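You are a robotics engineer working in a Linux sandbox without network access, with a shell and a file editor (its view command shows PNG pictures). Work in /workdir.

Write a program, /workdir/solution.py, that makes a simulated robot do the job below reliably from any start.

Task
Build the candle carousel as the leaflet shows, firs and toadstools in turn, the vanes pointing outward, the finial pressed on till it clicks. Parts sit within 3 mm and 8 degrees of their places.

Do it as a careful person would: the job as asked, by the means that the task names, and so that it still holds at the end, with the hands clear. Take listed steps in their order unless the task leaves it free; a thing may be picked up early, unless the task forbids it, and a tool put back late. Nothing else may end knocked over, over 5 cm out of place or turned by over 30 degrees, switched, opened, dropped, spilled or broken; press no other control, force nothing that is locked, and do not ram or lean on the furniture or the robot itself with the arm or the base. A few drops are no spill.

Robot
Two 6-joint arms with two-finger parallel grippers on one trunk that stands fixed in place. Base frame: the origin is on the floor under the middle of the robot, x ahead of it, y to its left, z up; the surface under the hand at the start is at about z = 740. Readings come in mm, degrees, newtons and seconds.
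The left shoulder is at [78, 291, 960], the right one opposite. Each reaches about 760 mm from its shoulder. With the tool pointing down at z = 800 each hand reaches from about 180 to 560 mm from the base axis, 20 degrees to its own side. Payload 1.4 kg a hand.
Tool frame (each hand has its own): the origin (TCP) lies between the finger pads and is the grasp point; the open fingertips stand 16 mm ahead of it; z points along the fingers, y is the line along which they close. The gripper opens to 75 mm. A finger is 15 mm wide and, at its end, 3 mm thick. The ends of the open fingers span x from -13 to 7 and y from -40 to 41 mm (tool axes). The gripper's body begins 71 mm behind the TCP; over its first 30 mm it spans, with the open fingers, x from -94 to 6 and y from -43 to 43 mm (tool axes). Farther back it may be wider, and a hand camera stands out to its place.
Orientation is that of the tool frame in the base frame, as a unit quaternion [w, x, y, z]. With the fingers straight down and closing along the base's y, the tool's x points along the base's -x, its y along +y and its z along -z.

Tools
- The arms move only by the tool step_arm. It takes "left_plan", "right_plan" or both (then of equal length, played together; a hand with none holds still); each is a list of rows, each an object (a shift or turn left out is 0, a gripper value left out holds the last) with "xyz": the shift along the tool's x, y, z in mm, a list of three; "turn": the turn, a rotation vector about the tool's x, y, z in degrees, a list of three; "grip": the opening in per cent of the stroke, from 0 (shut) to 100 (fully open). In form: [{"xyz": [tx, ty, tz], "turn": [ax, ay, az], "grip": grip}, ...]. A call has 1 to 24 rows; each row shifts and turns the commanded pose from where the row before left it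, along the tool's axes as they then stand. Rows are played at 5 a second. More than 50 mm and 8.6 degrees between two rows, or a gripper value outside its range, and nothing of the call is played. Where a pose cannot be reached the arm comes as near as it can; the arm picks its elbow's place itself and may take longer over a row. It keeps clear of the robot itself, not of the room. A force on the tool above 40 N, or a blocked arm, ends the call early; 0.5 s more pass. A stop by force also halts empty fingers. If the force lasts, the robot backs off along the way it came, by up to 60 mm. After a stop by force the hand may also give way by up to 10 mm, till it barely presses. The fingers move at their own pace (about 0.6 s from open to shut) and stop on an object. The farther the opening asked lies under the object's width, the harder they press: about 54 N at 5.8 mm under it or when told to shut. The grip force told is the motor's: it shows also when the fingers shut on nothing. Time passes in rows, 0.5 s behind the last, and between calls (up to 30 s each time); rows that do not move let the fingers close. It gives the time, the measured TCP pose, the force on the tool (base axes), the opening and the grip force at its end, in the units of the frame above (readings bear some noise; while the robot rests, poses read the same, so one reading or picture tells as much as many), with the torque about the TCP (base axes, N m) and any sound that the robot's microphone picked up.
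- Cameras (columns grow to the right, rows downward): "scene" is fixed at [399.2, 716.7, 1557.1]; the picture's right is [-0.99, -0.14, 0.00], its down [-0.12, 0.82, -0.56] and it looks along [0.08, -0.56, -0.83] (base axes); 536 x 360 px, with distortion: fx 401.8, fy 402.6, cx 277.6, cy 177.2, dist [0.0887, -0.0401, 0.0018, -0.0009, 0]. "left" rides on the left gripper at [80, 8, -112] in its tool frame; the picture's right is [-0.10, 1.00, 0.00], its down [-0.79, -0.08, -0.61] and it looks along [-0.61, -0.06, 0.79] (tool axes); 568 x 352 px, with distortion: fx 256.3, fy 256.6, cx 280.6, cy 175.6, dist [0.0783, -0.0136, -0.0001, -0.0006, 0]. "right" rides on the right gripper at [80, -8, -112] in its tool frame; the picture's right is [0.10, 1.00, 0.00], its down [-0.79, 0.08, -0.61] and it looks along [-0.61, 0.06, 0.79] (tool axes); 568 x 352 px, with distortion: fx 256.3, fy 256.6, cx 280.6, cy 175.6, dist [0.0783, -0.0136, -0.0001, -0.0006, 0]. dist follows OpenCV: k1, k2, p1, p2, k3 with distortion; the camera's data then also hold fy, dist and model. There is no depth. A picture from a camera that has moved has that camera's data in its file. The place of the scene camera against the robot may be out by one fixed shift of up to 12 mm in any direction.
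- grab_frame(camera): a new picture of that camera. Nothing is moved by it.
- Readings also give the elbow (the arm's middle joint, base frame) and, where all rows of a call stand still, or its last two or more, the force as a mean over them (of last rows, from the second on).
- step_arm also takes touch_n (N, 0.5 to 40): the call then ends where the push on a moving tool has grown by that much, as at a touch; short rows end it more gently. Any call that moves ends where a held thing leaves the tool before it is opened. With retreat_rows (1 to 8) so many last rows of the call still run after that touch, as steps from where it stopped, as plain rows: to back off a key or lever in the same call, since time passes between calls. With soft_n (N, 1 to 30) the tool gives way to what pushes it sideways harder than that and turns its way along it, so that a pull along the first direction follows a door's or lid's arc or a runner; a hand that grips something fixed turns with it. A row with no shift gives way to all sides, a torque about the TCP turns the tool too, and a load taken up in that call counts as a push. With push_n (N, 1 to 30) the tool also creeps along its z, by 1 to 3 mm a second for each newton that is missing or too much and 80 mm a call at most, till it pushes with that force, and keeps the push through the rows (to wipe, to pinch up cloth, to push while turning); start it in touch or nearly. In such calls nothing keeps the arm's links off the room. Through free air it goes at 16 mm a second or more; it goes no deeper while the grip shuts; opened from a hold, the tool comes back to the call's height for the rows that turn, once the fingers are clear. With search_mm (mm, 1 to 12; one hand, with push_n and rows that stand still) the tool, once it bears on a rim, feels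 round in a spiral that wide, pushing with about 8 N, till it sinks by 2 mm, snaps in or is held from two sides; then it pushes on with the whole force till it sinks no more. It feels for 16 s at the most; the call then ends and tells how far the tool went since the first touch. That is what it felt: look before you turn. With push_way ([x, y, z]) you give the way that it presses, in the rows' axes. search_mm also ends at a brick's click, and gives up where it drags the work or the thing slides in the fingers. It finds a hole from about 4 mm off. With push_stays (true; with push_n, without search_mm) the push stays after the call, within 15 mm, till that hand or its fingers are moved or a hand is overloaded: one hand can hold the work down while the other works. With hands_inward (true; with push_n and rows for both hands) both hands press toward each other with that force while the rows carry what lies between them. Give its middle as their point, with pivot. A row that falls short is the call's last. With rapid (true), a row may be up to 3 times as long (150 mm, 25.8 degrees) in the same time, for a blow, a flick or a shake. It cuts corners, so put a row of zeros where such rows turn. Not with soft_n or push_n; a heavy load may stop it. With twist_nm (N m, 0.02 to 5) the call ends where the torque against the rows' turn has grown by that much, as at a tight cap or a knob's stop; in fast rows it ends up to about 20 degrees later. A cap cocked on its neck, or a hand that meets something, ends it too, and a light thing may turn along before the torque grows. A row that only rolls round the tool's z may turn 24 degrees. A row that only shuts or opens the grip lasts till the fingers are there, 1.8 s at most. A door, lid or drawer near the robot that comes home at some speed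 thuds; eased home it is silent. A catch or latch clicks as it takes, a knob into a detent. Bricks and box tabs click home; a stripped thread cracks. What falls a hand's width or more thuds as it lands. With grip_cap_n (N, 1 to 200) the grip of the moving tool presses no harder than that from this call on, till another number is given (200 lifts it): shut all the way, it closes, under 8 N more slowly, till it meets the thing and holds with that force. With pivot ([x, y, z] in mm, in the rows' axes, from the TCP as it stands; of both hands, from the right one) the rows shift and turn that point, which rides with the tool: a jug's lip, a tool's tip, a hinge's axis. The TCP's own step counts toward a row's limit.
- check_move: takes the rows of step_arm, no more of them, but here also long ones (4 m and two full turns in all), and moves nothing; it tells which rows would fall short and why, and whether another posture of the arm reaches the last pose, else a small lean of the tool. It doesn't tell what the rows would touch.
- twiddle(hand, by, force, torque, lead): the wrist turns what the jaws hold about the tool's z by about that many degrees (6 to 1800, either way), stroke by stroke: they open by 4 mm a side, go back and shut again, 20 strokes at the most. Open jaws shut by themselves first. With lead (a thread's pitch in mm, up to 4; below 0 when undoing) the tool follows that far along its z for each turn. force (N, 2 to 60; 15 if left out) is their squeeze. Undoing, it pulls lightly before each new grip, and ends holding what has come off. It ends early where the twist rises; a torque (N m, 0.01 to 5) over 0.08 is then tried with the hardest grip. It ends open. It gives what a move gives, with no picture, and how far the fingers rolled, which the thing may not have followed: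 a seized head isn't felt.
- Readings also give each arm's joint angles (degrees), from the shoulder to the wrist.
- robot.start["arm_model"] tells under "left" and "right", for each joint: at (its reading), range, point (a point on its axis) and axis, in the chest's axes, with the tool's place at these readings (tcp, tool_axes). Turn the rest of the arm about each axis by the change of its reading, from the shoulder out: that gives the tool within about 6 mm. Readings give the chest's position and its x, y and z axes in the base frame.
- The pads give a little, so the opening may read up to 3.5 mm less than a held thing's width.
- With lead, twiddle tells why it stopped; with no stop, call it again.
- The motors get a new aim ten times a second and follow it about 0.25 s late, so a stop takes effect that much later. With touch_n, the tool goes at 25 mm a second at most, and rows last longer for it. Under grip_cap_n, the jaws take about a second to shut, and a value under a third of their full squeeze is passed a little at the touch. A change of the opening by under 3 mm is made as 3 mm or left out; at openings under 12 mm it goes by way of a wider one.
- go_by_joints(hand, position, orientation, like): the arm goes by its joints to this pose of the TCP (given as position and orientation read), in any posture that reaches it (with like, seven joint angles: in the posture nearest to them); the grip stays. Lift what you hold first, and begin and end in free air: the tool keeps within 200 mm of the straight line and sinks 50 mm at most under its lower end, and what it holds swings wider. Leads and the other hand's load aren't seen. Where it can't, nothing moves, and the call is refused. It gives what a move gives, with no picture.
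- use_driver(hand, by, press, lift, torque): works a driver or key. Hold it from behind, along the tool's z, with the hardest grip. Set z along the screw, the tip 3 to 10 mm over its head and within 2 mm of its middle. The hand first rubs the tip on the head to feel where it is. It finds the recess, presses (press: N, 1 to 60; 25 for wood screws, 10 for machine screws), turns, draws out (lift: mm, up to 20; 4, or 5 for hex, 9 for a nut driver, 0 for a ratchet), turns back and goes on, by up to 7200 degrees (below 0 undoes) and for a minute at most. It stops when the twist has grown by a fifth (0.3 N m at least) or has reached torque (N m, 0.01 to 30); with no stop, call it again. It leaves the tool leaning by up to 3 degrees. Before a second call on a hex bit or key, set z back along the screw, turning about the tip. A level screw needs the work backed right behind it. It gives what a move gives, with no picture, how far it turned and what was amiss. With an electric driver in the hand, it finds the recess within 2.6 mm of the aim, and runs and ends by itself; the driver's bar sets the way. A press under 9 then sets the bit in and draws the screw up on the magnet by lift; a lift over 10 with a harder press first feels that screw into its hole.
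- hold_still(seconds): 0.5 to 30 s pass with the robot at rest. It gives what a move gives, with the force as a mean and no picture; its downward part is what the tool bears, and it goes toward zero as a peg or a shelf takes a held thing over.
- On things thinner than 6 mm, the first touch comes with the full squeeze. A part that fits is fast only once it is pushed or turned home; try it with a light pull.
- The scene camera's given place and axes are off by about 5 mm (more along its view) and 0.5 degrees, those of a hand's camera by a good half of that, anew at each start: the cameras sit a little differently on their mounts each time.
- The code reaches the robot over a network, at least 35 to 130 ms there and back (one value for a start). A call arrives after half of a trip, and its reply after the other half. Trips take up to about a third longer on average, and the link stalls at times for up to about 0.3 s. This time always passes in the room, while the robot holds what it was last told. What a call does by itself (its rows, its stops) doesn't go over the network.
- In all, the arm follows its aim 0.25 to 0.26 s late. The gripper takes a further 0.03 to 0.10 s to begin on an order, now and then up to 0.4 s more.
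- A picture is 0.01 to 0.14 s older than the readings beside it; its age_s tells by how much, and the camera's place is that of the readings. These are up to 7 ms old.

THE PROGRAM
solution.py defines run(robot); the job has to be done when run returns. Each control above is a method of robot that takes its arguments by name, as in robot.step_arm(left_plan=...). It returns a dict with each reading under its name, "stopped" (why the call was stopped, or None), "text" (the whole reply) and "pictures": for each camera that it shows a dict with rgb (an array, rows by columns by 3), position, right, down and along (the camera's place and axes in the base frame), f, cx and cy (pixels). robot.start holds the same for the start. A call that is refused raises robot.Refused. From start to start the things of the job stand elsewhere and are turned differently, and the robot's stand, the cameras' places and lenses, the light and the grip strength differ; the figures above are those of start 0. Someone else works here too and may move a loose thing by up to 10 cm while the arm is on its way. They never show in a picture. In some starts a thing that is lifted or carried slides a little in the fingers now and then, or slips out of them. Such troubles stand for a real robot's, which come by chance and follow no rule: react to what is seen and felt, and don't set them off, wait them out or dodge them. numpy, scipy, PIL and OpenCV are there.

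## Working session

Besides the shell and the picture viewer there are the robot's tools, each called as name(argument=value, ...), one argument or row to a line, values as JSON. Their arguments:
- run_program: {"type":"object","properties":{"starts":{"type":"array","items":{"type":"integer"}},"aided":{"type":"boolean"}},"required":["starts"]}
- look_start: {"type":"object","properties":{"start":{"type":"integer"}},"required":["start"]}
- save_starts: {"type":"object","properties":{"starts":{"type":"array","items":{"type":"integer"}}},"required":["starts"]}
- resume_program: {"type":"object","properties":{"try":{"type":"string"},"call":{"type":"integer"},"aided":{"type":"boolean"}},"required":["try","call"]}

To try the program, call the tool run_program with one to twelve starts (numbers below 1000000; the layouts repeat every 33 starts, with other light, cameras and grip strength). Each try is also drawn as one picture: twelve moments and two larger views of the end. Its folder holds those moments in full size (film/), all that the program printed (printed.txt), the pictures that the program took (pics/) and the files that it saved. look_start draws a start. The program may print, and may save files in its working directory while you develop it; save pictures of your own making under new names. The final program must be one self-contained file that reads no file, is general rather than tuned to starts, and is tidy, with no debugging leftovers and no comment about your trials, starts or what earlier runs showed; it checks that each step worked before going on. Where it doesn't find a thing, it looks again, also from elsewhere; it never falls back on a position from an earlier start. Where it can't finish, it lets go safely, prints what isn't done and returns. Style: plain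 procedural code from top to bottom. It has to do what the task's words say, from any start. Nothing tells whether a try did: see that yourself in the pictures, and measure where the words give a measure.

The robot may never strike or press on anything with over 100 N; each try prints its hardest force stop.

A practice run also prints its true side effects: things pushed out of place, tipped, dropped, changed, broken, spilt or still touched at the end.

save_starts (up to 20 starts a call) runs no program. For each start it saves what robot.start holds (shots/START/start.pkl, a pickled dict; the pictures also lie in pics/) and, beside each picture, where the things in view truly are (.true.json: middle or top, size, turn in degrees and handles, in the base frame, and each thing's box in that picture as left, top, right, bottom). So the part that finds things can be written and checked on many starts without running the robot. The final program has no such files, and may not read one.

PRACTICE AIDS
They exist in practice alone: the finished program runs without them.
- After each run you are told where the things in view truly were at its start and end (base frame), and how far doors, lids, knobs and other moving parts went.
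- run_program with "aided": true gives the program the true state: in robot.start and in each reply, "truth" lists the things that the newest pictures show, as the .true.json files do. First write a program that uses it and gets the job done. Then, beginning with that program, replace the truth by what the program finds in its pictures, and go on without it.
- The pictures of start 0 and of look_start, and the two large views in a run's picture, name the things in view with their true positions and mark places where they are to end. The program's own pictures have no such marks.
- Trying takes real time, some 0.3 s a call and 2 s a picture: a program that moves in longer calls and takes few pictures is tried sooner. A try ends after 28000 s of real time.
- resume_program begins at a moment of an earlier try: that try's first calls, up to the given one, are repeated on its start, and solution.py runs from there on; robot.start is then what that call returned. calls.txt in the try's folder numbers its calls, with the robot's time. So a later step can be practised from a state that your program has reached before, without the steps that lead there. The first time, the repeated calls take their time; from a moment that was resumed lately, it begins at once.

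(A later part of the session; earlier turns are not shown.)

```bash
cd /workdir; cat src/f_look.py src/h_plan.py
```

```text
# ---------------------------------------------------------------- looking

def ramp(value, low, high):
    return np.clip((value - low) / (high - low), 0, 1)


def colour_maps(view):
    """How much each pixel looks like each material, from 0 to 255. The mat's colour serves as the neutral grey."""
    r, g, b = cv2.split(np.log(view.image + 4) - np.float32(np.median(view.hand.greys, 0)))
    red = ramp(r - 2 * g + b, 0.08, 0.3) * ramp(r - g, 0.15, 0.35)
    green, gold = ramp(2 * g - r - b, 0.12, 0.35) * (1 - ramp(r - g, 0.05, 0.22)), ramp(g - b, 0.4, 0.75)
    warm, plain, anything = ramp(r - b, 0.08, 0.25), (1 - red) * (1 - green), np.ones_like(r)
    pale = plain * (1 - ramp(r - b, 0.22, 0.38))
    maps = (warm * plain * (1 - ramp(g - b, 0.5, 0.9)), plain * (1 - warm), red, green,
            plain * (1 - ramp(g - b, 0.1, 0.3)), gold, anything, anything, pale, pale * ramp(g - np.median(g[g > 3.5]), 0, 0.2))
    return np.uint8(255 * np.array(maps))


def mat_colours(job, view):
    """A list with the logarithm of the mat's colour in a view; it is empty where too little of the mat shows."""
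    points = block(np.arange(-200, 110, 14), np.arange(-390, 391, 14), 0)
    seen = apply(inv(world(view.camera)), points)
    uv = project(view, seen)
    good = in_picture(view, uv) & (seen[:, 2] > 50)
    good[good] = in_sight(eye(view), points[good], [*view.blockers, job.kit])
    if good.sum() < 100:
        return []
    logs = np.log(sample(view.image, uv[good][None])[0] + 4)
    return [np.median(logs - logs.mean(1, keepdims=True), 0)]


def take_picture(job, hand):
    picture = job.robot.grab_frame(camera=hand.name)['pictures'][hand.name]
    tool, second = hand.tool, other(job, hand)
    return Bag(hand=hand, tool=tool, camera=node(hand.mount, tool), rgb=picture['rgb'], likeness=None, ridges=None,
               image=cv2.GaussianBlur(picture['rgb'].astype(np.float32), (0, 0), 0.6),
               size=np.array(picture['rgb'].shape[1::-1]), focal=np.array([picture['f'], picture.get('fy', picture['f'])]),
               centre=np.array([picture['cx'], picture['cy']]), distortion=np.array(picture.get('dist', np.zeros(5))),
               blockers=[*gripper_nodes(hand, tool, 1.2), *gripper_nodes(second, second.tool, 3), job.stand])


def fit_mount(hand, views):
    """Finds where the camera sits on the gripper from the outlines of the fingers."""
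    tool = node(np.eye(4))
    camera = node(hand.mount, tool)
    pairs = []
    for view in views:
        fingers = [node(finger.T, tool, finger.shape) for finger in view.blockers[:2]]
        pairs += [(Bag(**{**vars(view), 'camera': camera, 'blockers': fingers, 'likeness': None}), f) for f in fingers]
    fit(pairs, [loose(camera, spread(3, 0.15))], [], (8, 5, 3, 2, 1.5))
    hand.mount = camera.T


def mat_pattern(cell):
    """The kit as seen from above: 1 for wood, -1 for the mat and 0 where either may be."""
    x, y = np.meshgrid(np.arange(-330, 331, cell), np.arange(-330, 331, cell))
    pattern = np.where((x > MAT_X[0]) & (x < MAT_X[1]) & (abs(y) < 260), -1, 0)
    wood = cKDTree(KIT.skin[KIT.skin[:, 2] > 3, :2]).query(np.dstack([x, y]), distance_upper_bound=cell)[0] < cell
    return np.where(wood, 2, pattern).astype(np.float32)


def mask_of(view, bodies, width=7):
    mask = np.zeros(view.rgb.shape[:2], np.uint8)
    for body in bodies:
        to_camera = inv(world(view.camera)) @ world(body)
        for solid in body.shape.solids:
            points = apply(to_camera, solid)
            if (points[:, 2] > 5).all():
                cv2.fillConvexPoly(mask, cv2.convexHull(project(view, points).round().astype(np.int32)), 1)
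    return cv2.dilate(mask, np.ones((width, width), np.uint8)) > 0


def search_kit(hand, view, cell=6):
    """Finds the kit anywhere in a view, and sets the arm's origin and the view's tool pose by it."""
    red, _, blue = np.moveaxis(view.image, 2, 0)
    warmth = (red - blue) / (red + blue + 20)
    usable = ~mask_of(view, view.blockers[:3]) & (red + blue > 50)
    level = cv2.threshold(np.uint8(np.clip(warmth[usable], -0.2, 0.25) * 500 + 110), 0, 1, cv2.THRESH_OTSU)[0]
    woody = np.clip((warmth * 500 + 110 - level) / 25, -1, 1).astype(np.float32) * usable
    pattern = mat_pattern(cell)
    half = len(pattern) // 2
    xs, ys = np.arange(-100, 1150, cell), np.arange(-700, 800, cell)
    ground = np.dstack([*np.meshgrid(xs, ys), np.full((len(ys), len(xs)), 760)])
    best = (-np.inf,)
    for tilt in np.transpose(grid((-4, 0, 4), (-4, 0, 4))):
        tool = nudged(hand.foot @ links(hand.q)[-1], np.r_[0, 0, 0, tilt, 0])
        points = apply(inv(tool @ hand.mount), ground)
        uv = project(view, points)
        plan = sample(woody, uv) * (in_picture(view, uv) & (points[..., 2] > 50))
        for yaw in range(-39, 40, 3):
            turned = cv2.warpAffine(pattern, cv2.getRotationMatrix2D((half, half), -yaw, 1), pattern.shape)
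            _, score, _, (i, j) = cv2.minMaxLoc(cv2.matchTemplate(plan.astype(np.float32), turned, cv2.TM_CCORR))
            best = max(best, (score, tool, at(xs[i + half], ys[j + half], 749) @ spin(yaw)), key=lambda b: b[0])
    hand.origin, view.tool.T = inv(best[2]) @ hand.foot, inv(best[2]) @ best[1]


def place_stand(job):
    """Places the robot's stand by where the hands truly are when they read a pose in front of it."""
    known = [hand for hand in job.hands if hand.sightings]
    read = np.array([at(300, 250 * hand.side, 880) @ pointing(0, 10) for hand in known])
    true = np.array([tool_pose(hand, solve_joints(inv(hand.foot) @ pose)) for hand, pose in zip(known, read)])
    ahead = np.cross(true[0, :3, 3] - true[1, :3, 3], UP) if len(known) == 2 else known[0].origin[:3, 0]
    heading = spin(np.degrees(np.arctan2(ahead[1], ahead[0])))
    job.stand.T = frame(true[:, :3, 3].mean(0)) @ heading @ frame(-read[:, :3, 3].mean(0))


def scene(job):
    return [job.kit, *job.parts]


def look(job, hand):
    """Takes a picture and finds from the kit in it where the camera truly was."""
    view = take_picture(job, hand)
    if hand.sightings:
        slopes = error_slopes(hand, hand.q[None])[1][0]
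        doubt = slopes @ hand.doubt @ slopes.T + 2 * UNEXPLAINED
    else:
        fit_mount(hand, [view])
        view.camera.T = hand.mount
        search_kit(hand, view)
        doubt = spread(20, 3)
    view.likeness = colour_maps(view)
    pairs = [(view, job.kit)] + [(view, part) for part in job.parts if part.steady]
    for widening in (1, 9):
        unknown = loose(view.tool, widening * doubt)
        widest = 7.5 * np.sqrt(widening * np.trace(doubt[3:, 3:]))
        lines, weight = fit(pairs, [unknown], scene(job), [w for w in (18, 12, 8, 5, 3) if w < widest] + [2, 1.2])
        view.match, count = agreement(lines)
        view.found = view.match > 0.42 and count > 80
        if view.found:
            learn_errors(hand, view.tool.T, weight - unknown.weight)
            place_stand(job)
            break
        view.tool.T, weight = unknown.prior, np.linalg.inv(doubt)
    view.doubt = np.linalg.inv(weight)
    if view.found and len(hand.greys) < 12:
        hand.greys += mat_colours(job, view)
    return view


def pointing(heading, pitch, roll=0):
    """The tool's orientation: straight down, pitched forward, and headed so far to the left."""
    return spin(heading) @ spin(180 - np.asarray(pitch, float), Y) @ spin(roll)


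def view_poses(hand, target, distances):
    """Reachable joints from which the camera sees a target above its own fingers, and the ways it then looks."""
    heading, pitch, distance, across = grid(range(-180, 180, 12), range(-10, 71, 8), distances, (-0.4, 0, 0.4))
    tools = pointing(heading, pitch)
    ways = (tools[:, :3, :3] @ unit(np.c_[np.full(len(across), -0.33), across, np.ones(len(across))])[..., None])[..., 0]
    tools[:, :3, 3] = target - distance[:, None] * ways - apply(tools, hand.mount[:3, 3])
    q = joints_for(hand, tools)
    good = joint_room(q) > 2
    return Bag(q=q[good], ways=ways[good], distance=distance[good], across=abs(across[good]), tools=tools[good])


def go_and_look(job, hand, poses, cost, points, ignore=()):
    """Looks from the cheapest of the poses that is free, can be reached and has the points in sight."""
    around = surroundings(job, hand)
    second = other(job, hand)
    bodies = [job.kit, job.stand, *[p for p in job.parts if not any(p is i for i in ignore)],
              *gripper_nodes(second, second.tool, 3)]
    tries = 0
    for k in np.argsort(cost)[:400]:
        if in_sight(apply(poses.tools[k], hand.mount[:3, 3]), points, bodies).mean() < 0.7:
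            continue
        if room(around, *body_points(hand, poses.q[k][None], hand.gap, load_points(hand)), enough=15)[0] < 14:
            continue
        corners = route(job, hand, poses.q[k], around)
        if corners is not None and follow(job, hand, corners):
            return look(job, hand)
        tries += 1
        if tries > 5:
            break
    return None


def find_kit(job, hand):
    """Looks over the table from up high until the kit is found."""
    for heading, pitch in ((-25, 20), (-10, 30), (-40, 25), (-25, 8)):
        pose = at(320, 190 * hand.side, 1000) @ pointing(heading * hand.side, pitch)
        follow(job, hand, [solve_joints(inv(hand.foot) @ pose)])
        view = look(job, hand)
        if view.found:
            return [view]
    raise Setback(f'the {hand.name} camera does not find the kit')


def look_at(job, hand, target, swing, distances):
    """A slanting view of a place on the table, from so many degrees round from the hand's shoulder, or None."""
    poses = view_poses(hand, target, distances)
    wanted = apply(spin(swing * hand.side), unit((target - hand.origin[:3, 3]) * (1, 1, 0))) * 0.6 - 0.8 * UP
    cost = angle(poses.ways, wanted) + 0.15 * poses.distance + 30 * poses.across + 99 * (poses.tools[:, 2, 3] < 200)
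    return go_and_look(job, hand, poses, cost, target + ring(30, 6, 35))


SURVEY = np.array([(-20, 100, -10), (90, 120, 20), (90, 350, -15), (-40, 370, 25), (-150, 240, 45), (-200, 380, 70),
                   (-170, 120, 10), (-170, 350, -30), (0, 420, -50), (-60, 230, -45), (-200, 200, -80), (-225, 20, 20)])


def survey(job, hand, scatter):
    """Views that cover this hand's half of the table from several sides."""
    views = [look_at(job, hand, np.array([x, y * hand.side, 0]), swing, (330, 370, 410))
             for x, y, swing in SURVEY + scatter * RANDOM.normal(size=SURVEY.shape)]
    rest(job, hand)
    return [view for view in views if view is not None and view.found]


def new_job(robot):
    job = Bag(robot=robot, kit=node(np.eye(4), shape=KIT), parts=[], last_seen=None, surveys=0, clicked=False,
              stand=node(at(-480, -70, -749), shape=STAND, doubt=6),
              leaflet=leaflet_on(block(170, (-380, 380), TABLE_Z), X),
              hands=[new_hand(robot.start, 'left', 1), new_hand(robot.start, 'right', -1)])
    record(job, robot.start)
    return job


# ---------------------------------------------------------------- ways to hold the parts
# A set of grasps has the tool's poses on the part (T), the part's width between the fingers, and a cost for each.

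OPENING, RELEASE, BACK_OFF = 14.0, 9.0, 45.0
ROUND = spin(np.arange(0, 360, 10))
SYMMETRY = dict({kind: ROUND for kind in SHAPES}, beam=np.array([np.eye(4), spin(180), FLIPPED_BEAM, FLIPPED_BEAM @ spin(180)]),
                vane=spin([0]))


def suits(kind, grasp, width):
    """Whether the open gripper gets to a grasp, and closes on it, without meeting another bit of the part."""
    points = apply(inv(grasp), SHAPES[kind].skin[::2])
    folded = np.c_[points[:, 0], abs(points[:, 1]) - width / 2, points[:, 2]]
    return (gap_to(FINGERS[1], folded) > -1.1 and gap_to(PALM, points) > 6
            and all(gap_to(FINGERS[1], folded + (0, -OPENING / 2, back)) > 2 for back in (10, 20, 35)))


def grasp_set(rows):
    return Bag(**dict(zip(('T', 'width', 'cost'), map(np.array, zip(*rows)))))


def grasps_at(kind, spots):
    """The grasps that close along the y axis of the spots, from all round that axis and at several depths."""
    return grasp_set([(T, width, cost + 0.5 * abs(depth - depths[0])) for spot, width, cost, depths in spots
                      for pitch, depth in zip(*grid(range(-180, 180, 10), depths))
                      for T in [spot @ pointing(0, pitch) @ at(0, 0, -depth)] if suits(kind, T, width)])


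def both_ways(spot, *rest):
    return [(spot, *rest), (spot @ spin(180), *rest)]


SPOTS = dict(
    turntable=[(at(0, 0, 68), 13.8, 0, (2,)), (at(0, 0, 125), 5.7, 6, (2,))],
    fir=[(at(0, 0, 19), 24.4, 0, (6, 10)), (at(0, 0, 30.5), 20.4, 8, (7,)), (at(0, 0, 10.5), 11.6, 4, (8, 11))],
    toadstool=[(at(0, 0, 29), 24.8, 0, (2, 8)), (at(0, 0, 16), 14, 0, (6, 10))],
    pillar=[(at(0, 0, 62), 15.1, 0, (2, 8)), (at(0, 0, 102), 15.9, 5, (3, 8))],
    candle=[(at(0, 0, 45), 13.8, 0, (2, 8)), (at(0, 0, 12), 13.8, 8, (2, 8))],
    beam=[(at(x, 0, 4.5), 18, abs(x) / 12, (10.5, 8)) for x in (-45, -25, 25, 45)]
    + [(at(x, 0, 4.5) @ spin(90, X), 9, 6, (5,)) for x in (-40, 40)],
    hub=[(at(0, 0, 33), 12, 0, (7, 10)), (at(-26, 0, 18) @ spin(90, X), 12, 8, (5,)),
         (at(-26, 0, 18) @ spin(-90, X), 12, 8, (5,))],
    vane=both_ways(at(0, 0, 20.5), 11.6, 0, (10, 8))
    + [s for x, cost, depths in ((30, 4, (8, 12)), (58, 7, (8, 13, 18))) for s in both_ways(BLADE @ at(x, 0) @ spin(90, X), 2, cost, depths)]
    + both_ways(BLADE @ at(62, 0), 36, 16, (8, 11))
    + [(at(0, 0, 6) @ spin(a), 5.9, 12, (10,)) for a in (0, 90, 180, 270)],
    finial=[(at(0, 0, BALL), 22, 0, (6, 9))])
GRASPS = {kind: grasps_at(kind, spots) for kind, spots in SPOTS.items()}
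AXLES = dict(turntable=GRASPS['turntable'], hub=grasps_at('hub', [(at(0, 0, 35), 11.2, 0, (9,)), (at(0, 0, 44), 5.2, 3, (10,))]))


def hold_of(hand):
    return grasp_set([(inv(hand.held.T), hand.width, 0)])


# ---------------------------------------------------------------- choosing how to take, to pass and to set a part

SWAP_COST, TOO_DEAR = 22, 70


def strain(hand, q):
    """A cost for joints that are near their limits, near the robot's body or where something went wrong before."""
    cost = 0.4 * np.maximum(0, 14 - joint_room(q)) + 0.02 * abs(q[..., 4]) + 0.02 * abs(q[..., 5])
    cost += 0.5 * np.maximum(0, -28 - q[..., 1]) + 0.8 * np.maximum(0, -48 - q[..., 2])
    return cost + sum(15 * np.exp(-(norm(q - bad) / 20) ** 2) for bad in hand.shunned)


def tightness(spare):
    return np.where(spare > 0, 12 / (1 + np.maximum(spare, 0)) - 1, np.inf)


def pose_costs(hand, tools, gaps, around, lift, slack=0, load=None):
    """Costs of tool poses that the open hand enters along its fingers and leaves upward.

    There is a row of poses for each gap. The cost is infinite where a pose won't do or its row has better ones.
    """
    costs, spare = np.full(tools.shape[:2], np.inf), np.full(tools.shape[:2], 10.0)
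    q = np.zeros(tools.shape[:2] + (4, 6))
    near = joint_room(joints_for(hand, tools)) > -2 * slack
    T = tools[near]
    q[near] = joints_for(hand, np.stack([T, T @ at(0, 0, -15), at(0, 0, lift) @ T, T @ at(0, 0, -BACK_OFF)], 1))
    near[near] = joint_room(q[near]).min(1) > -2 * slack
    costs[near] = strain(hand, q[near]).max(1)
    for stations, stride, keep in (((0,), 12, 60), ((0, 2, 3), 5, 12), ((0,), 1, 4), ((1, 2, 3), 2, 2)):
        total = costs + tightness(spare)
        np.put_along_axis(costs, np.argsort(total, 1)[:, keep:], np.inf, 1)
        rows, columns = np.nonzero(np.isfinite(costs + total))
        for station, first in zip(*grid(stations, range(0, len(rows), 150))):
            some = rows[first:first + 150], columns[first:first + 150]
            points = body_points(hand, q[(*some, station)], gaps[some[0]], load, stride)
            spare[some] = np.minimum(spare[some], room(around, *points) + slack)
    return costs + tightness(spare)


def best_poses(hand, poses, grasps, opening, around, lift, slack=0, load=None):
    """For each grasp the cost and the index of the best one of a part's poses."""
    costs = pose_costs(hand, poses @ grasps.T[:, None], grasps.width + opening, around, lift, slack, load)
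    return costs.min(1), costs.argmin(1)


def seat_poses(kind, seats):
    return np.concatenate([world(seat) @ SYMMETRY[kind] for seat in seats])


def takes_from(kind, T, width):
    """How the other hand may take a part that is held so: costs, and poses on the part, for each grasp and spin."""
    grasps = GRASPS[kind]
    takes = SYMMETRY[kind][::1 + len(SYMMETRY[kind]) // 13] @ grasps.T[:, None]
    fingers = [FINGERS[side].skin + (0, side * gap / 2, -back) for side in (-1, 1) for gap, back in
               ((width, 0), (width + RELEASE, 0), (width + RELEASE, 20))]
    giver = cKDTree(np.concatenate([*fingers, thinned(PALM.skin, 1.3)]), balanced_tree=False)
    spare = np.where(angle((inv(T) @ takes)[..., :3, 2], UP) > 50, 10.0, 0)
    for opening, back, stride in ((OPENING, 0, 12), (0, 0, 3), (OPENING, 0, 3), (OPENING, 20, 6)):
        some = np.nonzero(spare > 0)
        points, needs = gripper_points(grasps.width[some[0]] + opening, stride)
        points = apply(inv(T) @ takes[some] @ at(0, 0, -back), points)
        spare[some] = np.minimum(spare[some], (giver.query(points, distance_upper_bound=40)[0] - 2 * needs).min(1, initial=10))
    return tightness(spare) + grasps.cost[:, None], takes


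def meeting_tools(job, hand):
    """Many poses of a tool in the free air between the two arms, all well within its reach."""
    places = apply(job.stand.T, RANDOM.uniform((300, -110, 930), (470, 110, 1100), (40000, 3)))
    tools = frame(places, Rotation.random(len(places), random_state=RANDOM).as_matrix())
    return tools[joint_room(joints_for(hand, tools)) > 6]


def meeting(job, kind, giver, T, width, take, take_width, arounds):
    """The cost and the giver's tool pose of the best place to pass a part from one grasp to another."""
    taker = other(job, giver)
    tools = np.array([giver.meetings, giver.meetings @ inv(T) @ take])
    q = [joints_for(hand, poses) for hand, poses in zip((giver, taker), tools)]
    costs = np.where(joint_room(q[1]) > 4, strain(giver, q[0]) + strain(taker, q[1]), np.inf)
    best = np.argsort(costs)[:min(12, np.isfinite(costs).sum())]
    if not len(best):
        return np.inf, None
    load = apply(inv(T), SHAPES[kind].corners)
    costs = sum(pose_costs(hand, poses[best, None], np.full(len(best), gap + OPENING), arounds[hand], 0, -5, load)[:, 0]
                for hand, poses, gap, load in zip((giver, taker), tools, (width, take_width), (load, None)))
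    a, b = (body_points(hand, joints[best], 0, None, 12) for hand, joints in zip((giver, taker), q))
    apart = norm(a[0][:, :, None] - b[0][:, None]) - a[1][:, None] - b[1]
    costs[np.minimum(apart[:, -8:].min((1, 2)), apart[:, :, -8:].min((1, 2))) < 15] = np.inf
    return costs.min() / 2, tools[0, best[costs.argmin()]]


def best_swap(job, kind, giver, T, width, endings, arounds, limit, twice):
    """The best change of hands after which a part can be set, at once or with a second change, or None."""
    taker, widths = other(job, giver), GRASPS[kind].width
    costs, takes = takes_from(kind, T, width)
    best, tries = Bag(cost=limit), 0
    totals = SWAP_COST + costs + (SWAP_COST + endings[giver].min() if twice else endings[taker][:, None])
    order = np.argsort((totals + twice * RANDOM.uniform(0, 10, costs.shape)).ravel())
    for k, j in zip(*np.unravel_index(order, costs.shape)):
        if not totals[k, j] < best.cost - 1 or tries > (5 if twice else 12):
            break
        tries += 1
        cost, tool = meeting(job, kind, giver, T, width, takes[k, j], widths[k], arounds)
        cost += SWAP_COST + costs[k, j] + (0 if twice else endings[taker][k])
        if twice and cost < best.cost:
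            back = best_swap(job, kind, taker, takes[k, j], widths[k], endings, arounds, best.cost - cost, False)
            cost += back.cost if back else np.inf
        if cost < best.cost:
            best = Bag(cost=cost, tool=tool, T=takes[k, j], width=widths[k])
    return best if best.cost < limit else None


def endings_for(job, kind, seats, arounds):
    """For each hand and grasp, what it costs to set a part on the best of the seats."""
    return {hand: GRASPS[kind].cost + best_poses(hand, seat_poses(kind, seats), GRASPS[kind], RELEASE, arounds[hand],
                                                 seats[0].depth + 10)[0] for hand in job.hands}


def plan_pick(job, parts, seats):
    """The part, the hand and the grasp with which one of the seats is filled most easily, or None."""
    kind, grasps = parts[0].kind, GRASPS[parts[0].kind]
    arounds = {hand: surroundings(job, hand, partner=False) for hand in job.hands}
    endings, picks = endings_for(job, kind, seats, arounds), []
    for part, hand in ((part, hand) for part in parts for hand in job.hands):
        around = surroundings(job, hand, [part], partner=False)
        costs, spins = best_poses(hand, world(part) @ SYMMETRY[kind], grasps, OPENING, around, 35)
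        picks += [Bag(part=part, hand=hand, T=SYMMETRY[kind][spins[k]] @ grasps.T[k], width=grasps.width[k],
                      first=costs[k] + grasps.cost[k] / 2, cost=costs[k] + endings[hand][k], swaps=0)
                  for k in np.nonzero(np.isfinite(costs))[0]]
    least = min(costs.min() for costs in endings.values())
    FOUND('picks', len(picks), {h.name: (np.isfinite(e).sum(), e.min().round()) for h, e in endings.items()})  #DEV
    for twice, count in ((False, 12), (True, 3)):
        for pick in sorted(picks, key=lambda pick: pick.first + RANDOM.uniform(0, 4))[:count]:
            limit = min(2 * TOO_DEAR, *[p.cost for p in picks]) - pick.first
            if limit > (1 + twice) * SWAP_COST + least + 8:
                swap = best_swap(job, kind, pick.hand, pick.T, pick.width, endings, arounds, limit, twice)
                if swap:
                    pick.cost, pick.swaps = pick.first + swap.cost, 1 + twice
    return min((pick for pick in picks if pick.cost < np.inf), key=lambda pick: pick.cost, default=None)


def plan_seating(job, hand, seats):
    """The cost, the seat and the part's pose on it for the best way to set what a hand holds."""
    kind, around = hand.held.kind, surroundings(job, hand, partner=False)
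    poses = seat_poses(kind, seats)
    cost, k = best_poses(hand, poses, hold_of(hand), RELEASE, around, seats[0].depth + 10, slack=1.2)
    return Bag(cost=cost[0], seat=seats[k[0] * len(seats) // len(poses)], T=poses[k[0]])


def plan_swap(job, hand, seats, limit):
    kind, hold = hand.held.kind, hold_of(hand)
    arounds = {h: surroundings(job, h, [hand.held], partner=False) for h in job.hands}
    endings = endings_for(job, kind, seats, arounds)
    return (best_swap(job, kind, hand, hold.T[0], hand.width, endings, arounds, limit, False)
            or best_swap(job, kind, hand, hold.T[0], hand.width, endings, arounds, limit, True))
```

```bash
cd /workdir; cat src/g_find.py
```

```text
# ---------------------------------------------------------------- finding the parts
# Each kind has a mark: a patch of colour with its area in mm2, the point on the part that it stands for, and how far
# that point may be from the patch's middle. The rests are the part's own directions that are up as it stands or lies.

def mark(material, areas, point, slack, *rests):
    return Bag(material=material, areas=areas, point=np.array(point, float), slack=slack, rests=unit([UP, *rests]))


MARKS = dict(turntable=mark(BRIGHT, (1200, 8500), (0, 0, 33.8), 14, UP, (5, 0, 9), (5, 0, 9), (9, 0, -4)),
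             beam=mark(RED, (500, 5000), (0, 0, 4.5), 24, UP, UP, (0, 5, 8), Y),
             hub=mark(RED, (150, 1500), (0, 0, 18), 22, UP, (5, 0, 9), (5, 0, 9), (6, 0, -8)),
             candle=mark(RED, (100, 1200), (0, 0, 32), 5, X),
             toadstool=mark(RED, (100, 750), (0, 0, 32.5), 3, (4, 0, 1), (1, 0, -1)),
             fir=mark(GREEN, (100, 1000), (0, 0, 31), 3, (5, 0, -1), (3, 0, 1)),
             finial=mark(GOLD, (120, 600), (0, 0, BALL), 3),
             vane=mark(RED, (8, 190), apply(BLADE, (56, 0, 0)), 2, (8, -95, 31), (8, -95, 31), (15, -99, 0),
                       (-7, -45, 89), (-25, -60, 76), (-10, 41, -91), (8, 94, -33), (15, 99, 0)),
             pillar=mark(WOOD, (300, 2600), (0, 0, 60), 12, X))
HOMES = dict(candle=CANDLE_RACK, pillar=PILLAR_RACK)
SURE, LIKELY = 0.58, 0.44
FLIPPED_VANE, FLIPPED_BEAM = BLADE @ spin(180, X) @ inv(BLADE), at(0, 0, 9) @ spin(180, X)


def on_table(points):
    """Whether points are where a part may be."""
    return ((points > (-290, -560, TABLE_Z - 6)) & (points < (220, 560, 130))).all(-1)


def blobs(job, view, key):
    """The rays to the patches in a view that may be a mark, and the patches' solid angles."""
    mask = (view.likeness[key.material] > 110) & ~mask_of(view, view.blockers[:3] + job.parts, 5)
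    count, labels, stats, middles = cv2.connectedComponentsWithStats(np.uint8(mask))
    vivid = np.bincount(labels[view.likeness[key.material] > 200], minlength=count) > 1
    ways = rays(view, np.nan_to_num(middles))
    sizes = stats[:, 4] * (ways @ world(view.camera)[:3, 2]) ** 3 / view.focal.prod()
    reach = (eye(view)[2] - 25) / np.maximum(-ways[:, 2], 0.01)
    keep = (on_table(eye(view) + reach[:, None] * ways) & vivid & (reach < 700)
            & (sizes * reach ** 2 > 0.7 * key.areas[0]) & (sizes * reach ** 2 < 2 * key.areas[1]))
    return ways[keep], sizes[keep]


def anchors(job, views, key):
    """Places where rays to a mark's colour meet, those that the most views agree on first."""
    found = [blobs(job, view, key) for view in views]
    ways, sizes = (np.concatenate(column) for column in zip(*found))
    owner = np.repeat(np.arange(len(views)), [len(size) for _, size in found])
    eyes = np.array([eye(view) for view in views])[owner]
    i, j = np.nonzero((owner[:, None] < owner) & (ways @ ways.T < np.cos(np.radians(7))))
    across = np.cross(ways[i], ways[j])
    reach = (np.cross(eyes[j] - eyes[i], ways[j]) * across).sum(1) / (across ** 2).sum(1)
    points = eyes[i] + reach[:, None] * ways[i]
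    points = points[on_table(points) & (abs(((eyes[j] - eyes[i]) * unit(across)).sum(1)) < 1.5 * key.slack + 1)]
    reach = points @ ways.T - (eyes * ways).sum(1)
    misses = norm(points[:, None] - eyes - reach[..., None] * ways)
    fitting = (reach > 30) & (sizes * reach ** 2 > key.areas[0]) & (sizes * reach ** 2 < key.areas[1])
    votes = fitting * np.maximum(0, 1 - (misses / (2 * key.slack + 1.5)) ** 2)
    places = []
    while len(points) and len(places) < 40 and votes.sum(1).max() > 1.2:
        best = votes.sum(1).argmax()
        flats = votes[best, :, None, None] * (np.eye(3) - ways[:, :, None] * ways[:, None])
        place = np.linalg.solve(flats.sum(0), np.einsum('nij,nj->i', flats, eyes))
        witnesses = len(views_of(job, views, place, len(views)))
        if witnesses > 1 and on_table(place) and job.leaflet.query(place)[0] > 12:
            places.append((votes[best].sum() / (witnesses + 3), place))
        votes *= np.where(votes[best] > 0, 0.6, 1) * (norm(points - points[best]) > 1.2 * key.slack + 8)[:, None]
    return [place for _, place in sorted(places, key=lambda entry: -entry[0])]


def ridge_maps(view):
    """For eight directions, how near each pixel is to a picture edge that faces that way, from 0 to 255."""
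    if view.ridges is None:
        grey = view.image.mean(2, keepdims=True)
        mixed = np.concatenate([grey, np.sqrt(3) * (view.image - grey)], 2) / np.float32(1)
        dx, dy = (cv2.Sobel(mixed.astype(np.float32), -1, k, 1 - k, scale=1 / 8) for k in (1, 0))
        xx, xy, yy = (dx * dx).sum(2), (dx * dy).sum(2), (dy * dy).sum(2)
        contrast = (xx + yy) / (0.06 * grey[..., 0] + 3) ** 2
        facing = np.arctan2(2 * xy, xx - yy)
        maps = [contrast / (1 + contrast) * ramp(np.cos(facing - k * np.pi / 4), 0.3, 0.85) for k in range(8)]
        view.ridges = np.array([cv2.GaussianBlur(cv2.dilate(np.uint8(255 * m), None), (0, 0), 1) for m in maps])
    return view.ridges


def explained(job, view):
    """The pixels of a view that show a gripper or an edge of a known thing."""
    mask = np.zeros(view.rgb.shape[:2], np.uint8)
    for body in scene(job):
        u, v = contour(view, body, [body], 1).uv.round().astype(int).T
        mask[v, u] = 1
    return (cv2.dilate(mask, np.ones((5, 5), np.uint8)) > 0) | mask_of(view, view.blockers)


def rate(views, body, poses, count):
    """A quick score for many poses of a shape, from about so many of its edge samples in each view."""
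    total, weight = np.zeros(len(poses)), np.full(len(poses), 1e-6)
    for view in views:
        ridges, to_camera = ridge_maps(view), inv(world(view.camera)) @ poses
        edges = body.edges[RANDOM.permutation(len(body.edges))]
        eyes = inv(to_camera)[:, :3, 3]

        def showing(rows, origins):
            left, right = (origins @ n.T > (n * rows[:, :3]).sum(1) for n in (rows[:, 6:9], rows[:, 9:12]))
            return left, right, (left != right) | (left & (rows[:, 14] > 0))

        edges = edges[:int(count / showing(edges, eyes[:8])[2].mean())]
        left, right, shows = showing(edges, eyes)
        pose, row = np.nonzero(shows)
        R = to_camera[pose, :3, :3]
        points = np.einsum('nij,nj->ni', R, edges[row, :3]) + to_camera[pose, :3, 3]
        uv = project(view, points)
        tangent = np.einsum('nij,nj->ni', R, edges[row, 3:6])
        tangent = tangent[:, :2] - tangent[:, 2:] * points[:, :2] / points[:, 2:]
        normal = unit(tangent)[:, ::-1] * (-1, 1)
        (u, v), (ul, vl), (ur, vr) = (np.clip(uv + k * normal + 0.5, 0, view.size - 1).astype(int).T for k in (0, -2, 2))
        colour = np.minimum(view.likeness[np.where(left[pose, row], edges[row, 12], ANY).astype(int), vl, ul],
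                            view.likeness[np.where(right[pose, row], edges[row, 13], ANY).astype(int), vr, ur]) / 255
        ridge = ridges[np.round(np.arctan2(normal[:, 1], normal[:, 0]) * 8 / np.pi).astype(int) % 8, v, u] / 255
        length, seen = norm(tangent) * edges[row, 15], in_picture(view, uv) & ~view.covered[v, u]
        total += np.bincount(pose, length * np.where(seen, (0.2 + 0.8 * colour) * (0.3 + 0.7 * ridge), 0.3), len(poses))
        weight += np.bincount(pose, length, len(poses))
    return total / weight


def ground_gap(body, poses):
    """How high above the mat or the table a shape's lowest point is."""
    points = apply(poses, body.corners[::1 + len(body.corners) // 60])
    return (points[..., 2] - floor_height(points)).min(-1)


def likely_poses(views, kind, place, slack):
    """The best few poses of a kind with its mark near a place or, with more slack than the mark's, its middle."""
    key, body = MARKS[kind], SHAPES[kind]
    count = 20000 if slack > key.slack and kind == 'vane' else 6000 if kind == 'vane' or slack > 10 else 1200
    ups = key.rests[RANDOM.integers(len(key.rests), size=count)]
    wobble = RANDOM.normal(size=(count, 3)) * RANDOM.choice([1, 1, 8, 8, 25], (count, 1)) * (kind != 'finial')
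    poses = (frame(place + RANDOM.normal(size=(count, 3)) * slack * (0.6 if slack > 10 else 0.4))
             @ spin(RANDOM.uniform(0, 360, count)) @ turn(wobble) @ tilt(ups, UP)
             @ frame(-(body.middle if slack > key.slack else key.point)))
    if slack > 10:
        poses[:, 2, 3] -= ground_gap(body, poses)
    return narrowed(views, kind, poses, slack, grounded=True)


def narrowed(views, kind, poses, slack, grounded):
    """The best few distinct ones of many poses of a kind, by a search that narrows round by round."""
    key, body = MARKS[kind], SHAPES[kind]
    for keep, samples, size in ((150, 20, 1), (60, 40, 0.6), (30, 70, 0.35), (30, 120, 0)):
        gaps = ground_gap(body, poses)
        poses, gaps = poses[gaps > -6], gaps[gaps > -6]
        if not len(poses):
            return []
        scores = rate(views, body, poses, samples) - 0.04 * grounded * ramp(abs(gaps), 2, 8)
        poses = poses[np.argsort(-scores)[:keep]]
        if size:
            steps = RANDOM.normal(size=(9, len(poses), 6)) * size * np.repeat([1 + slack / 8, 6 * (kind != 'finial')], 3)
            poses = np.r_[poses, nudged(poses, steps, key.point).reshape(-1, 4, 4)]
    distinct = []
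    for pose in poses:
        if all(difference(kind, pose, known) > 7 for known in distinct):
            distinct.append(pose)
    return distinct[:3]


def difference(kind, a, b):
    """How far apart two poses of a part are, in mm, leaving out turns that don't change its form."""
    points = dict(vane=[(0, 0, 0), (70, 0, 20)], beam=[(-80, 0, 4.5), (80, 0, 4.5)], finial=[(0, 0, BALL)])
    points = np.array(points.get(kind, [(0, 0, 0), 2 * SHAPES[kind].middle * UP]), float)
    return min(norm(apply(a, points) - apply(b, points[::way])).max() for way in ((1, -1) if kind == 'beam' else (1,)))


def views_of(job, views, place, most, own=None):
    """The nearest views that have a place in sight."""
    def sees(view):
        seen = apply(inv(world(view.camera)), place + ring(10, 4, 6))
        bodies = [*view.blockers, *[body for body in scene(job) if body is not own]]
        return (seen[:, 2].min() > 30 and in_picture(view, project(view, seen)).all()
                and in_sight(eye(view), place + ring(10, 4, 6), bodies).sum() > 1)

    return sorted(filter(sees, views), key=lambda view: norm(eye(view) - place))[:most]


def new_part(kind, T):
    return node(T, shape=SHAPES[kind], kind=kind, steady=False, seat=None, hole_seen=False)


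def refine(job, part, views, doubt, widths):
    """Fits a part to views. Returns how well it matches them, leaving out the worst view of every three."""
    bodies = [body for body in scene(job) if body is not part] + [part]
    lines = fit([(view, part) for view in views], [loose(part, doubt, MARKS[part.kind].point)], bodies, widths)[0]
    return agreement(sorted(lines, key=lambda line: line.match.mean())[len(lines) // 3:])[0]


def levelled(kind, pose):
    """The nearest upright pose of a part, with its mark in the same place."""
    way = unit(np.cross(pose[:3, 2], UP))
    return nudged(pose, np.r_[0, 0, 0, way * angle(pose[:3, 2], UP)], MARKS[kind].point)


def is_possible(job, part):
    """Whether a part is on the table, and inside other things by no more than its peg."""
    points = apply(part.T, part.shape.skin[::1 + len(part.shape.skin) // 200])
    inside = (points[:, 2] < floor_height(points) - 2) | (job.leaflet.query(points)[0] < 12)
    for body in scene(job):
        local, planes = apply(inv(world(body)), points), body.shape.planes
        inside |= (planes[..., :3] @ local.T + planes[..., 3:]).max(1).min(0) < 0.5
    return inside.mean() < (0.3 if part.kind in HOMES else 0.15) and on_table(apply(part.T, part.shape.middle))


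def best_at(job, views, kind, place, slack):
    """The part of a kind that best explains the views of a place, or None."""
    views, best = views_of(job, views, place, 6), None
    poses = likely_poses(views[:5], kind, place, slack) if len(views) > 1 else []
    for pose in poses + [pose @ FLIPPED_VANE for pose in poses[:2] if kind == 'vane']:
        part = new_part(kind, pose)
        part.match = refine(job, part, views, spread(4, 0.01 if kind == 'finial' else 8), (4, 2.5, 1.5))
        if (best is None or part.match > best.match) and is_possible(job, part):
            best = part
    if best is None:
        return None
    if kind == 'beam' and best.T[2, 2] < 0:
        best.T = best.T @ FLIPPED_BEAM
    if angle(best.T[:3, 2], UP) < 22:
        upright = new_part(kind, levelled(kind, best.T))
        upright.match = refine(job, upright, views, spread(3, (0.1, 0.1, 3)), (2.5, 1.5))
        lies_flat = kind == 'beam' and upright.match > SURE and abs(ground_gap(upright.shape, upright.T)) < 1.5
        best = upright if lies_flat or upright.match > best.match - 0.025 else best
    return best


def ground_map(job, views, points, value):
    """The mean of a value that the views' pixels have at points, where no known thing is in the way."""
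    total, weight = np.zeros(points.shape[:2]), np.full(points.shape[:2], 0.5)
    for view in views:
        seen = apply(inv(world(view.camera)), points)
        uv = project(view, seen)
        free = np.float32(~mask_of(view, view.blockers + scene(job), 5) & ~view.covered)
        trust = sample(free, uv) * in_picture(view, uv) * (seen[..., 2] > 30) / (1 + (norm(seen) / 500) ** 8)
        total, weight = total + trust * sample(np.float32(value(view)), uv), weight + trust
    return total / weight


def ground_points(xs, ys, height):
    points = np.dstack([*np.meshgrid(xs, ys), np.zeros((len(ys), len(xs)))])
    return points + (floor_height(points) + height)[..., None] * UP


def leftovers(job, views):
    """The places where the views show edges that no known thing explains, the plainest first."""
    points = ground_points(np.arange(-260, 220, 4), np.arange(-520, 521, 4), 8)
    score = ground_map(job, views, points, lambda view: ramp(1.0 * ridge_maps(view).max(0), 50, 150))
    clear = job.leaflet.query(points)[0] > 20
    score, places = cv2.GaussianBlur(score * clear * on_table(points), (0, 0), 2.5), []
    while len(places) < 16 and score.max() > 0.1:
        places.append(points.reshape(-1, 3)[score.argmax()])
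        score[norm(points - places[-1]) < 45] = 0
    return places


def find_leaflet(job, views):
    """Finds the foot of the leaflet, where the bare table ends, and puts its leaning face on that."""
    points = ground_points(np.arange(135, 360, 3), np.arange(-390, 391, 10), 0)
    pale = ground_map(job, views, points, lambda view: view.likeness[PALE] / 255) > 0.4
    feet = points[np.arange(len(points)), pale.argmax(1)][pale.any(1)]
    if len(feet) > 10:
        pairs = feet[RANDOM.integers(len(feet), size=(200, 2))]
        ways = unit(pairs[:, 1] - pairs[:, 0] + 1e-3 * Y)
        on_line = norm(np.cross(feet - pairs[:, :1], ways[:, None])) < 5
        feet, back = feet[on_line[on_line.sum(1).argmax()]], np.cross(ways[on_line.sum(1).argmax()], UP)
        ends = feet.mean(0) + np.outer((-1, 1), unit(feet[-1] - feet[0])) * max(210, 420 - norm(feet[-1] - feet[0]) / 2)
        job.leaflet = leaflet_on(ends, back * np.sign(back[0]))
        job.feet = feet  #DEV


def is_taken(job, place):
    return any(gap_to(body.shape, apply(inv(world(body)), place[None])) < 1 for body in scene(job))


def missing(job, kind):
    return COUNTS[kind] - sum(part.kind == kind for part in job.parts)


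def accept(job, part):
    """Adds a part that was found, unless all of its kind are known or its place is taken."""
    taken = [p for p in job.parts if p.kind == part.kind and difference(p.kind, world(p), part.T) < 16]
    if missing(job, part.kind) and not taken and is_possible(job, part):
        job.parts.append(part)


def search_places(job, views, kind, places, slack):
    """Adds the parts of a kind that the views plainly show near the places. Returns those that they may show."""
    doubtful = []
    for place in places:
        if missing(job, kind) and (slack > 10 or not is_taken(job, place)):
            part = best_at(job, views, kind, place, slack)
            FOUND(kind, place, part)  #DEV
            if part is not None and part.match > SURE:
                accept(job, part)
            elif part is not None and part.match > LIKELY:
                doubtful.append(part)
    return doubtful


def find_parts(job, views):
    """Finds the parts that aren't known yet: in their racks, by their marks, and last by any edges left over.

    Returns the finds that it is less sure of, the best first.
    """
    for kind, homes in HOMES.items():
        for home in homes[:len(homes) * bool(missing(job, kind))]:
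            part = new_part(kind, home)
            near = views_of(job, views, apply(home, MARKS[kind].point), 6)
            part.match = refine(job, part, near, spread(1.5, 1), (3, 1.5))
            if part.match > LIKELY and not is_taken(job, apply(part.T, MARKS[kind].point)):
                job.parts.append(part)
    doubtful = []
    for by_mark in (True, False):
        for kind in ('candle', 'toadstool', 'fir', 'finial', 'vane', 'turntable', 'hub', 'beam', 'pillar'):
            if missing(job, kind):
                for view in views:
                    view.covered = explained(job, view)
                places = anchors(job, views, MARKS[kind])[:14] if by_mark else leftovers(job, views)
                doubtful += search_places(job, views, kind, places, MARKS[kind].slack if by_mark else 30)
    return sorted(doubtful, key=lambda part: -part.match)


def search(job):
    """Looks for the parts that aren't known: round the place where one was lost, or else all over the table."""
    if job.last_seen is not None:
        place, job.last_seen = job.last_seen * (1, 1, 0), None
        hand = job.hands[int(place[1] < job.stand.T[1, 3])]
        rest(job, other(job, hand))
        views = [look_at(job, hand, place, swing, (300, 340, 380)) for swing in (-70, -25, 25, 70)]
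        views = [view for view in views if view is not None and view.found]
        if len(views) > 1:
            find_parts(job, views)
        return
    views = []
    for hand in job.hands:
        if other(job, hand).sightings:
            rest(job, other(job, hand))
        views += [] if hand.sightings else find_kit(job, hand)
        views += survey(job, hand, 25 * bool(job.surveys))
    for view in views:
        view.covered = explained(job, view)
    if not job.surveys:
        find_leaflet(job, views)
    job.surveys += 1
    for part in find_parts(job, views):
        accept(job, part)
    DEBUG('survey', len(views), [k for k in COUNTS if missing(job, k)], [(p.kind, round(p.match, 2)) for p in job.parts if p.match < .58])  #DEV
```

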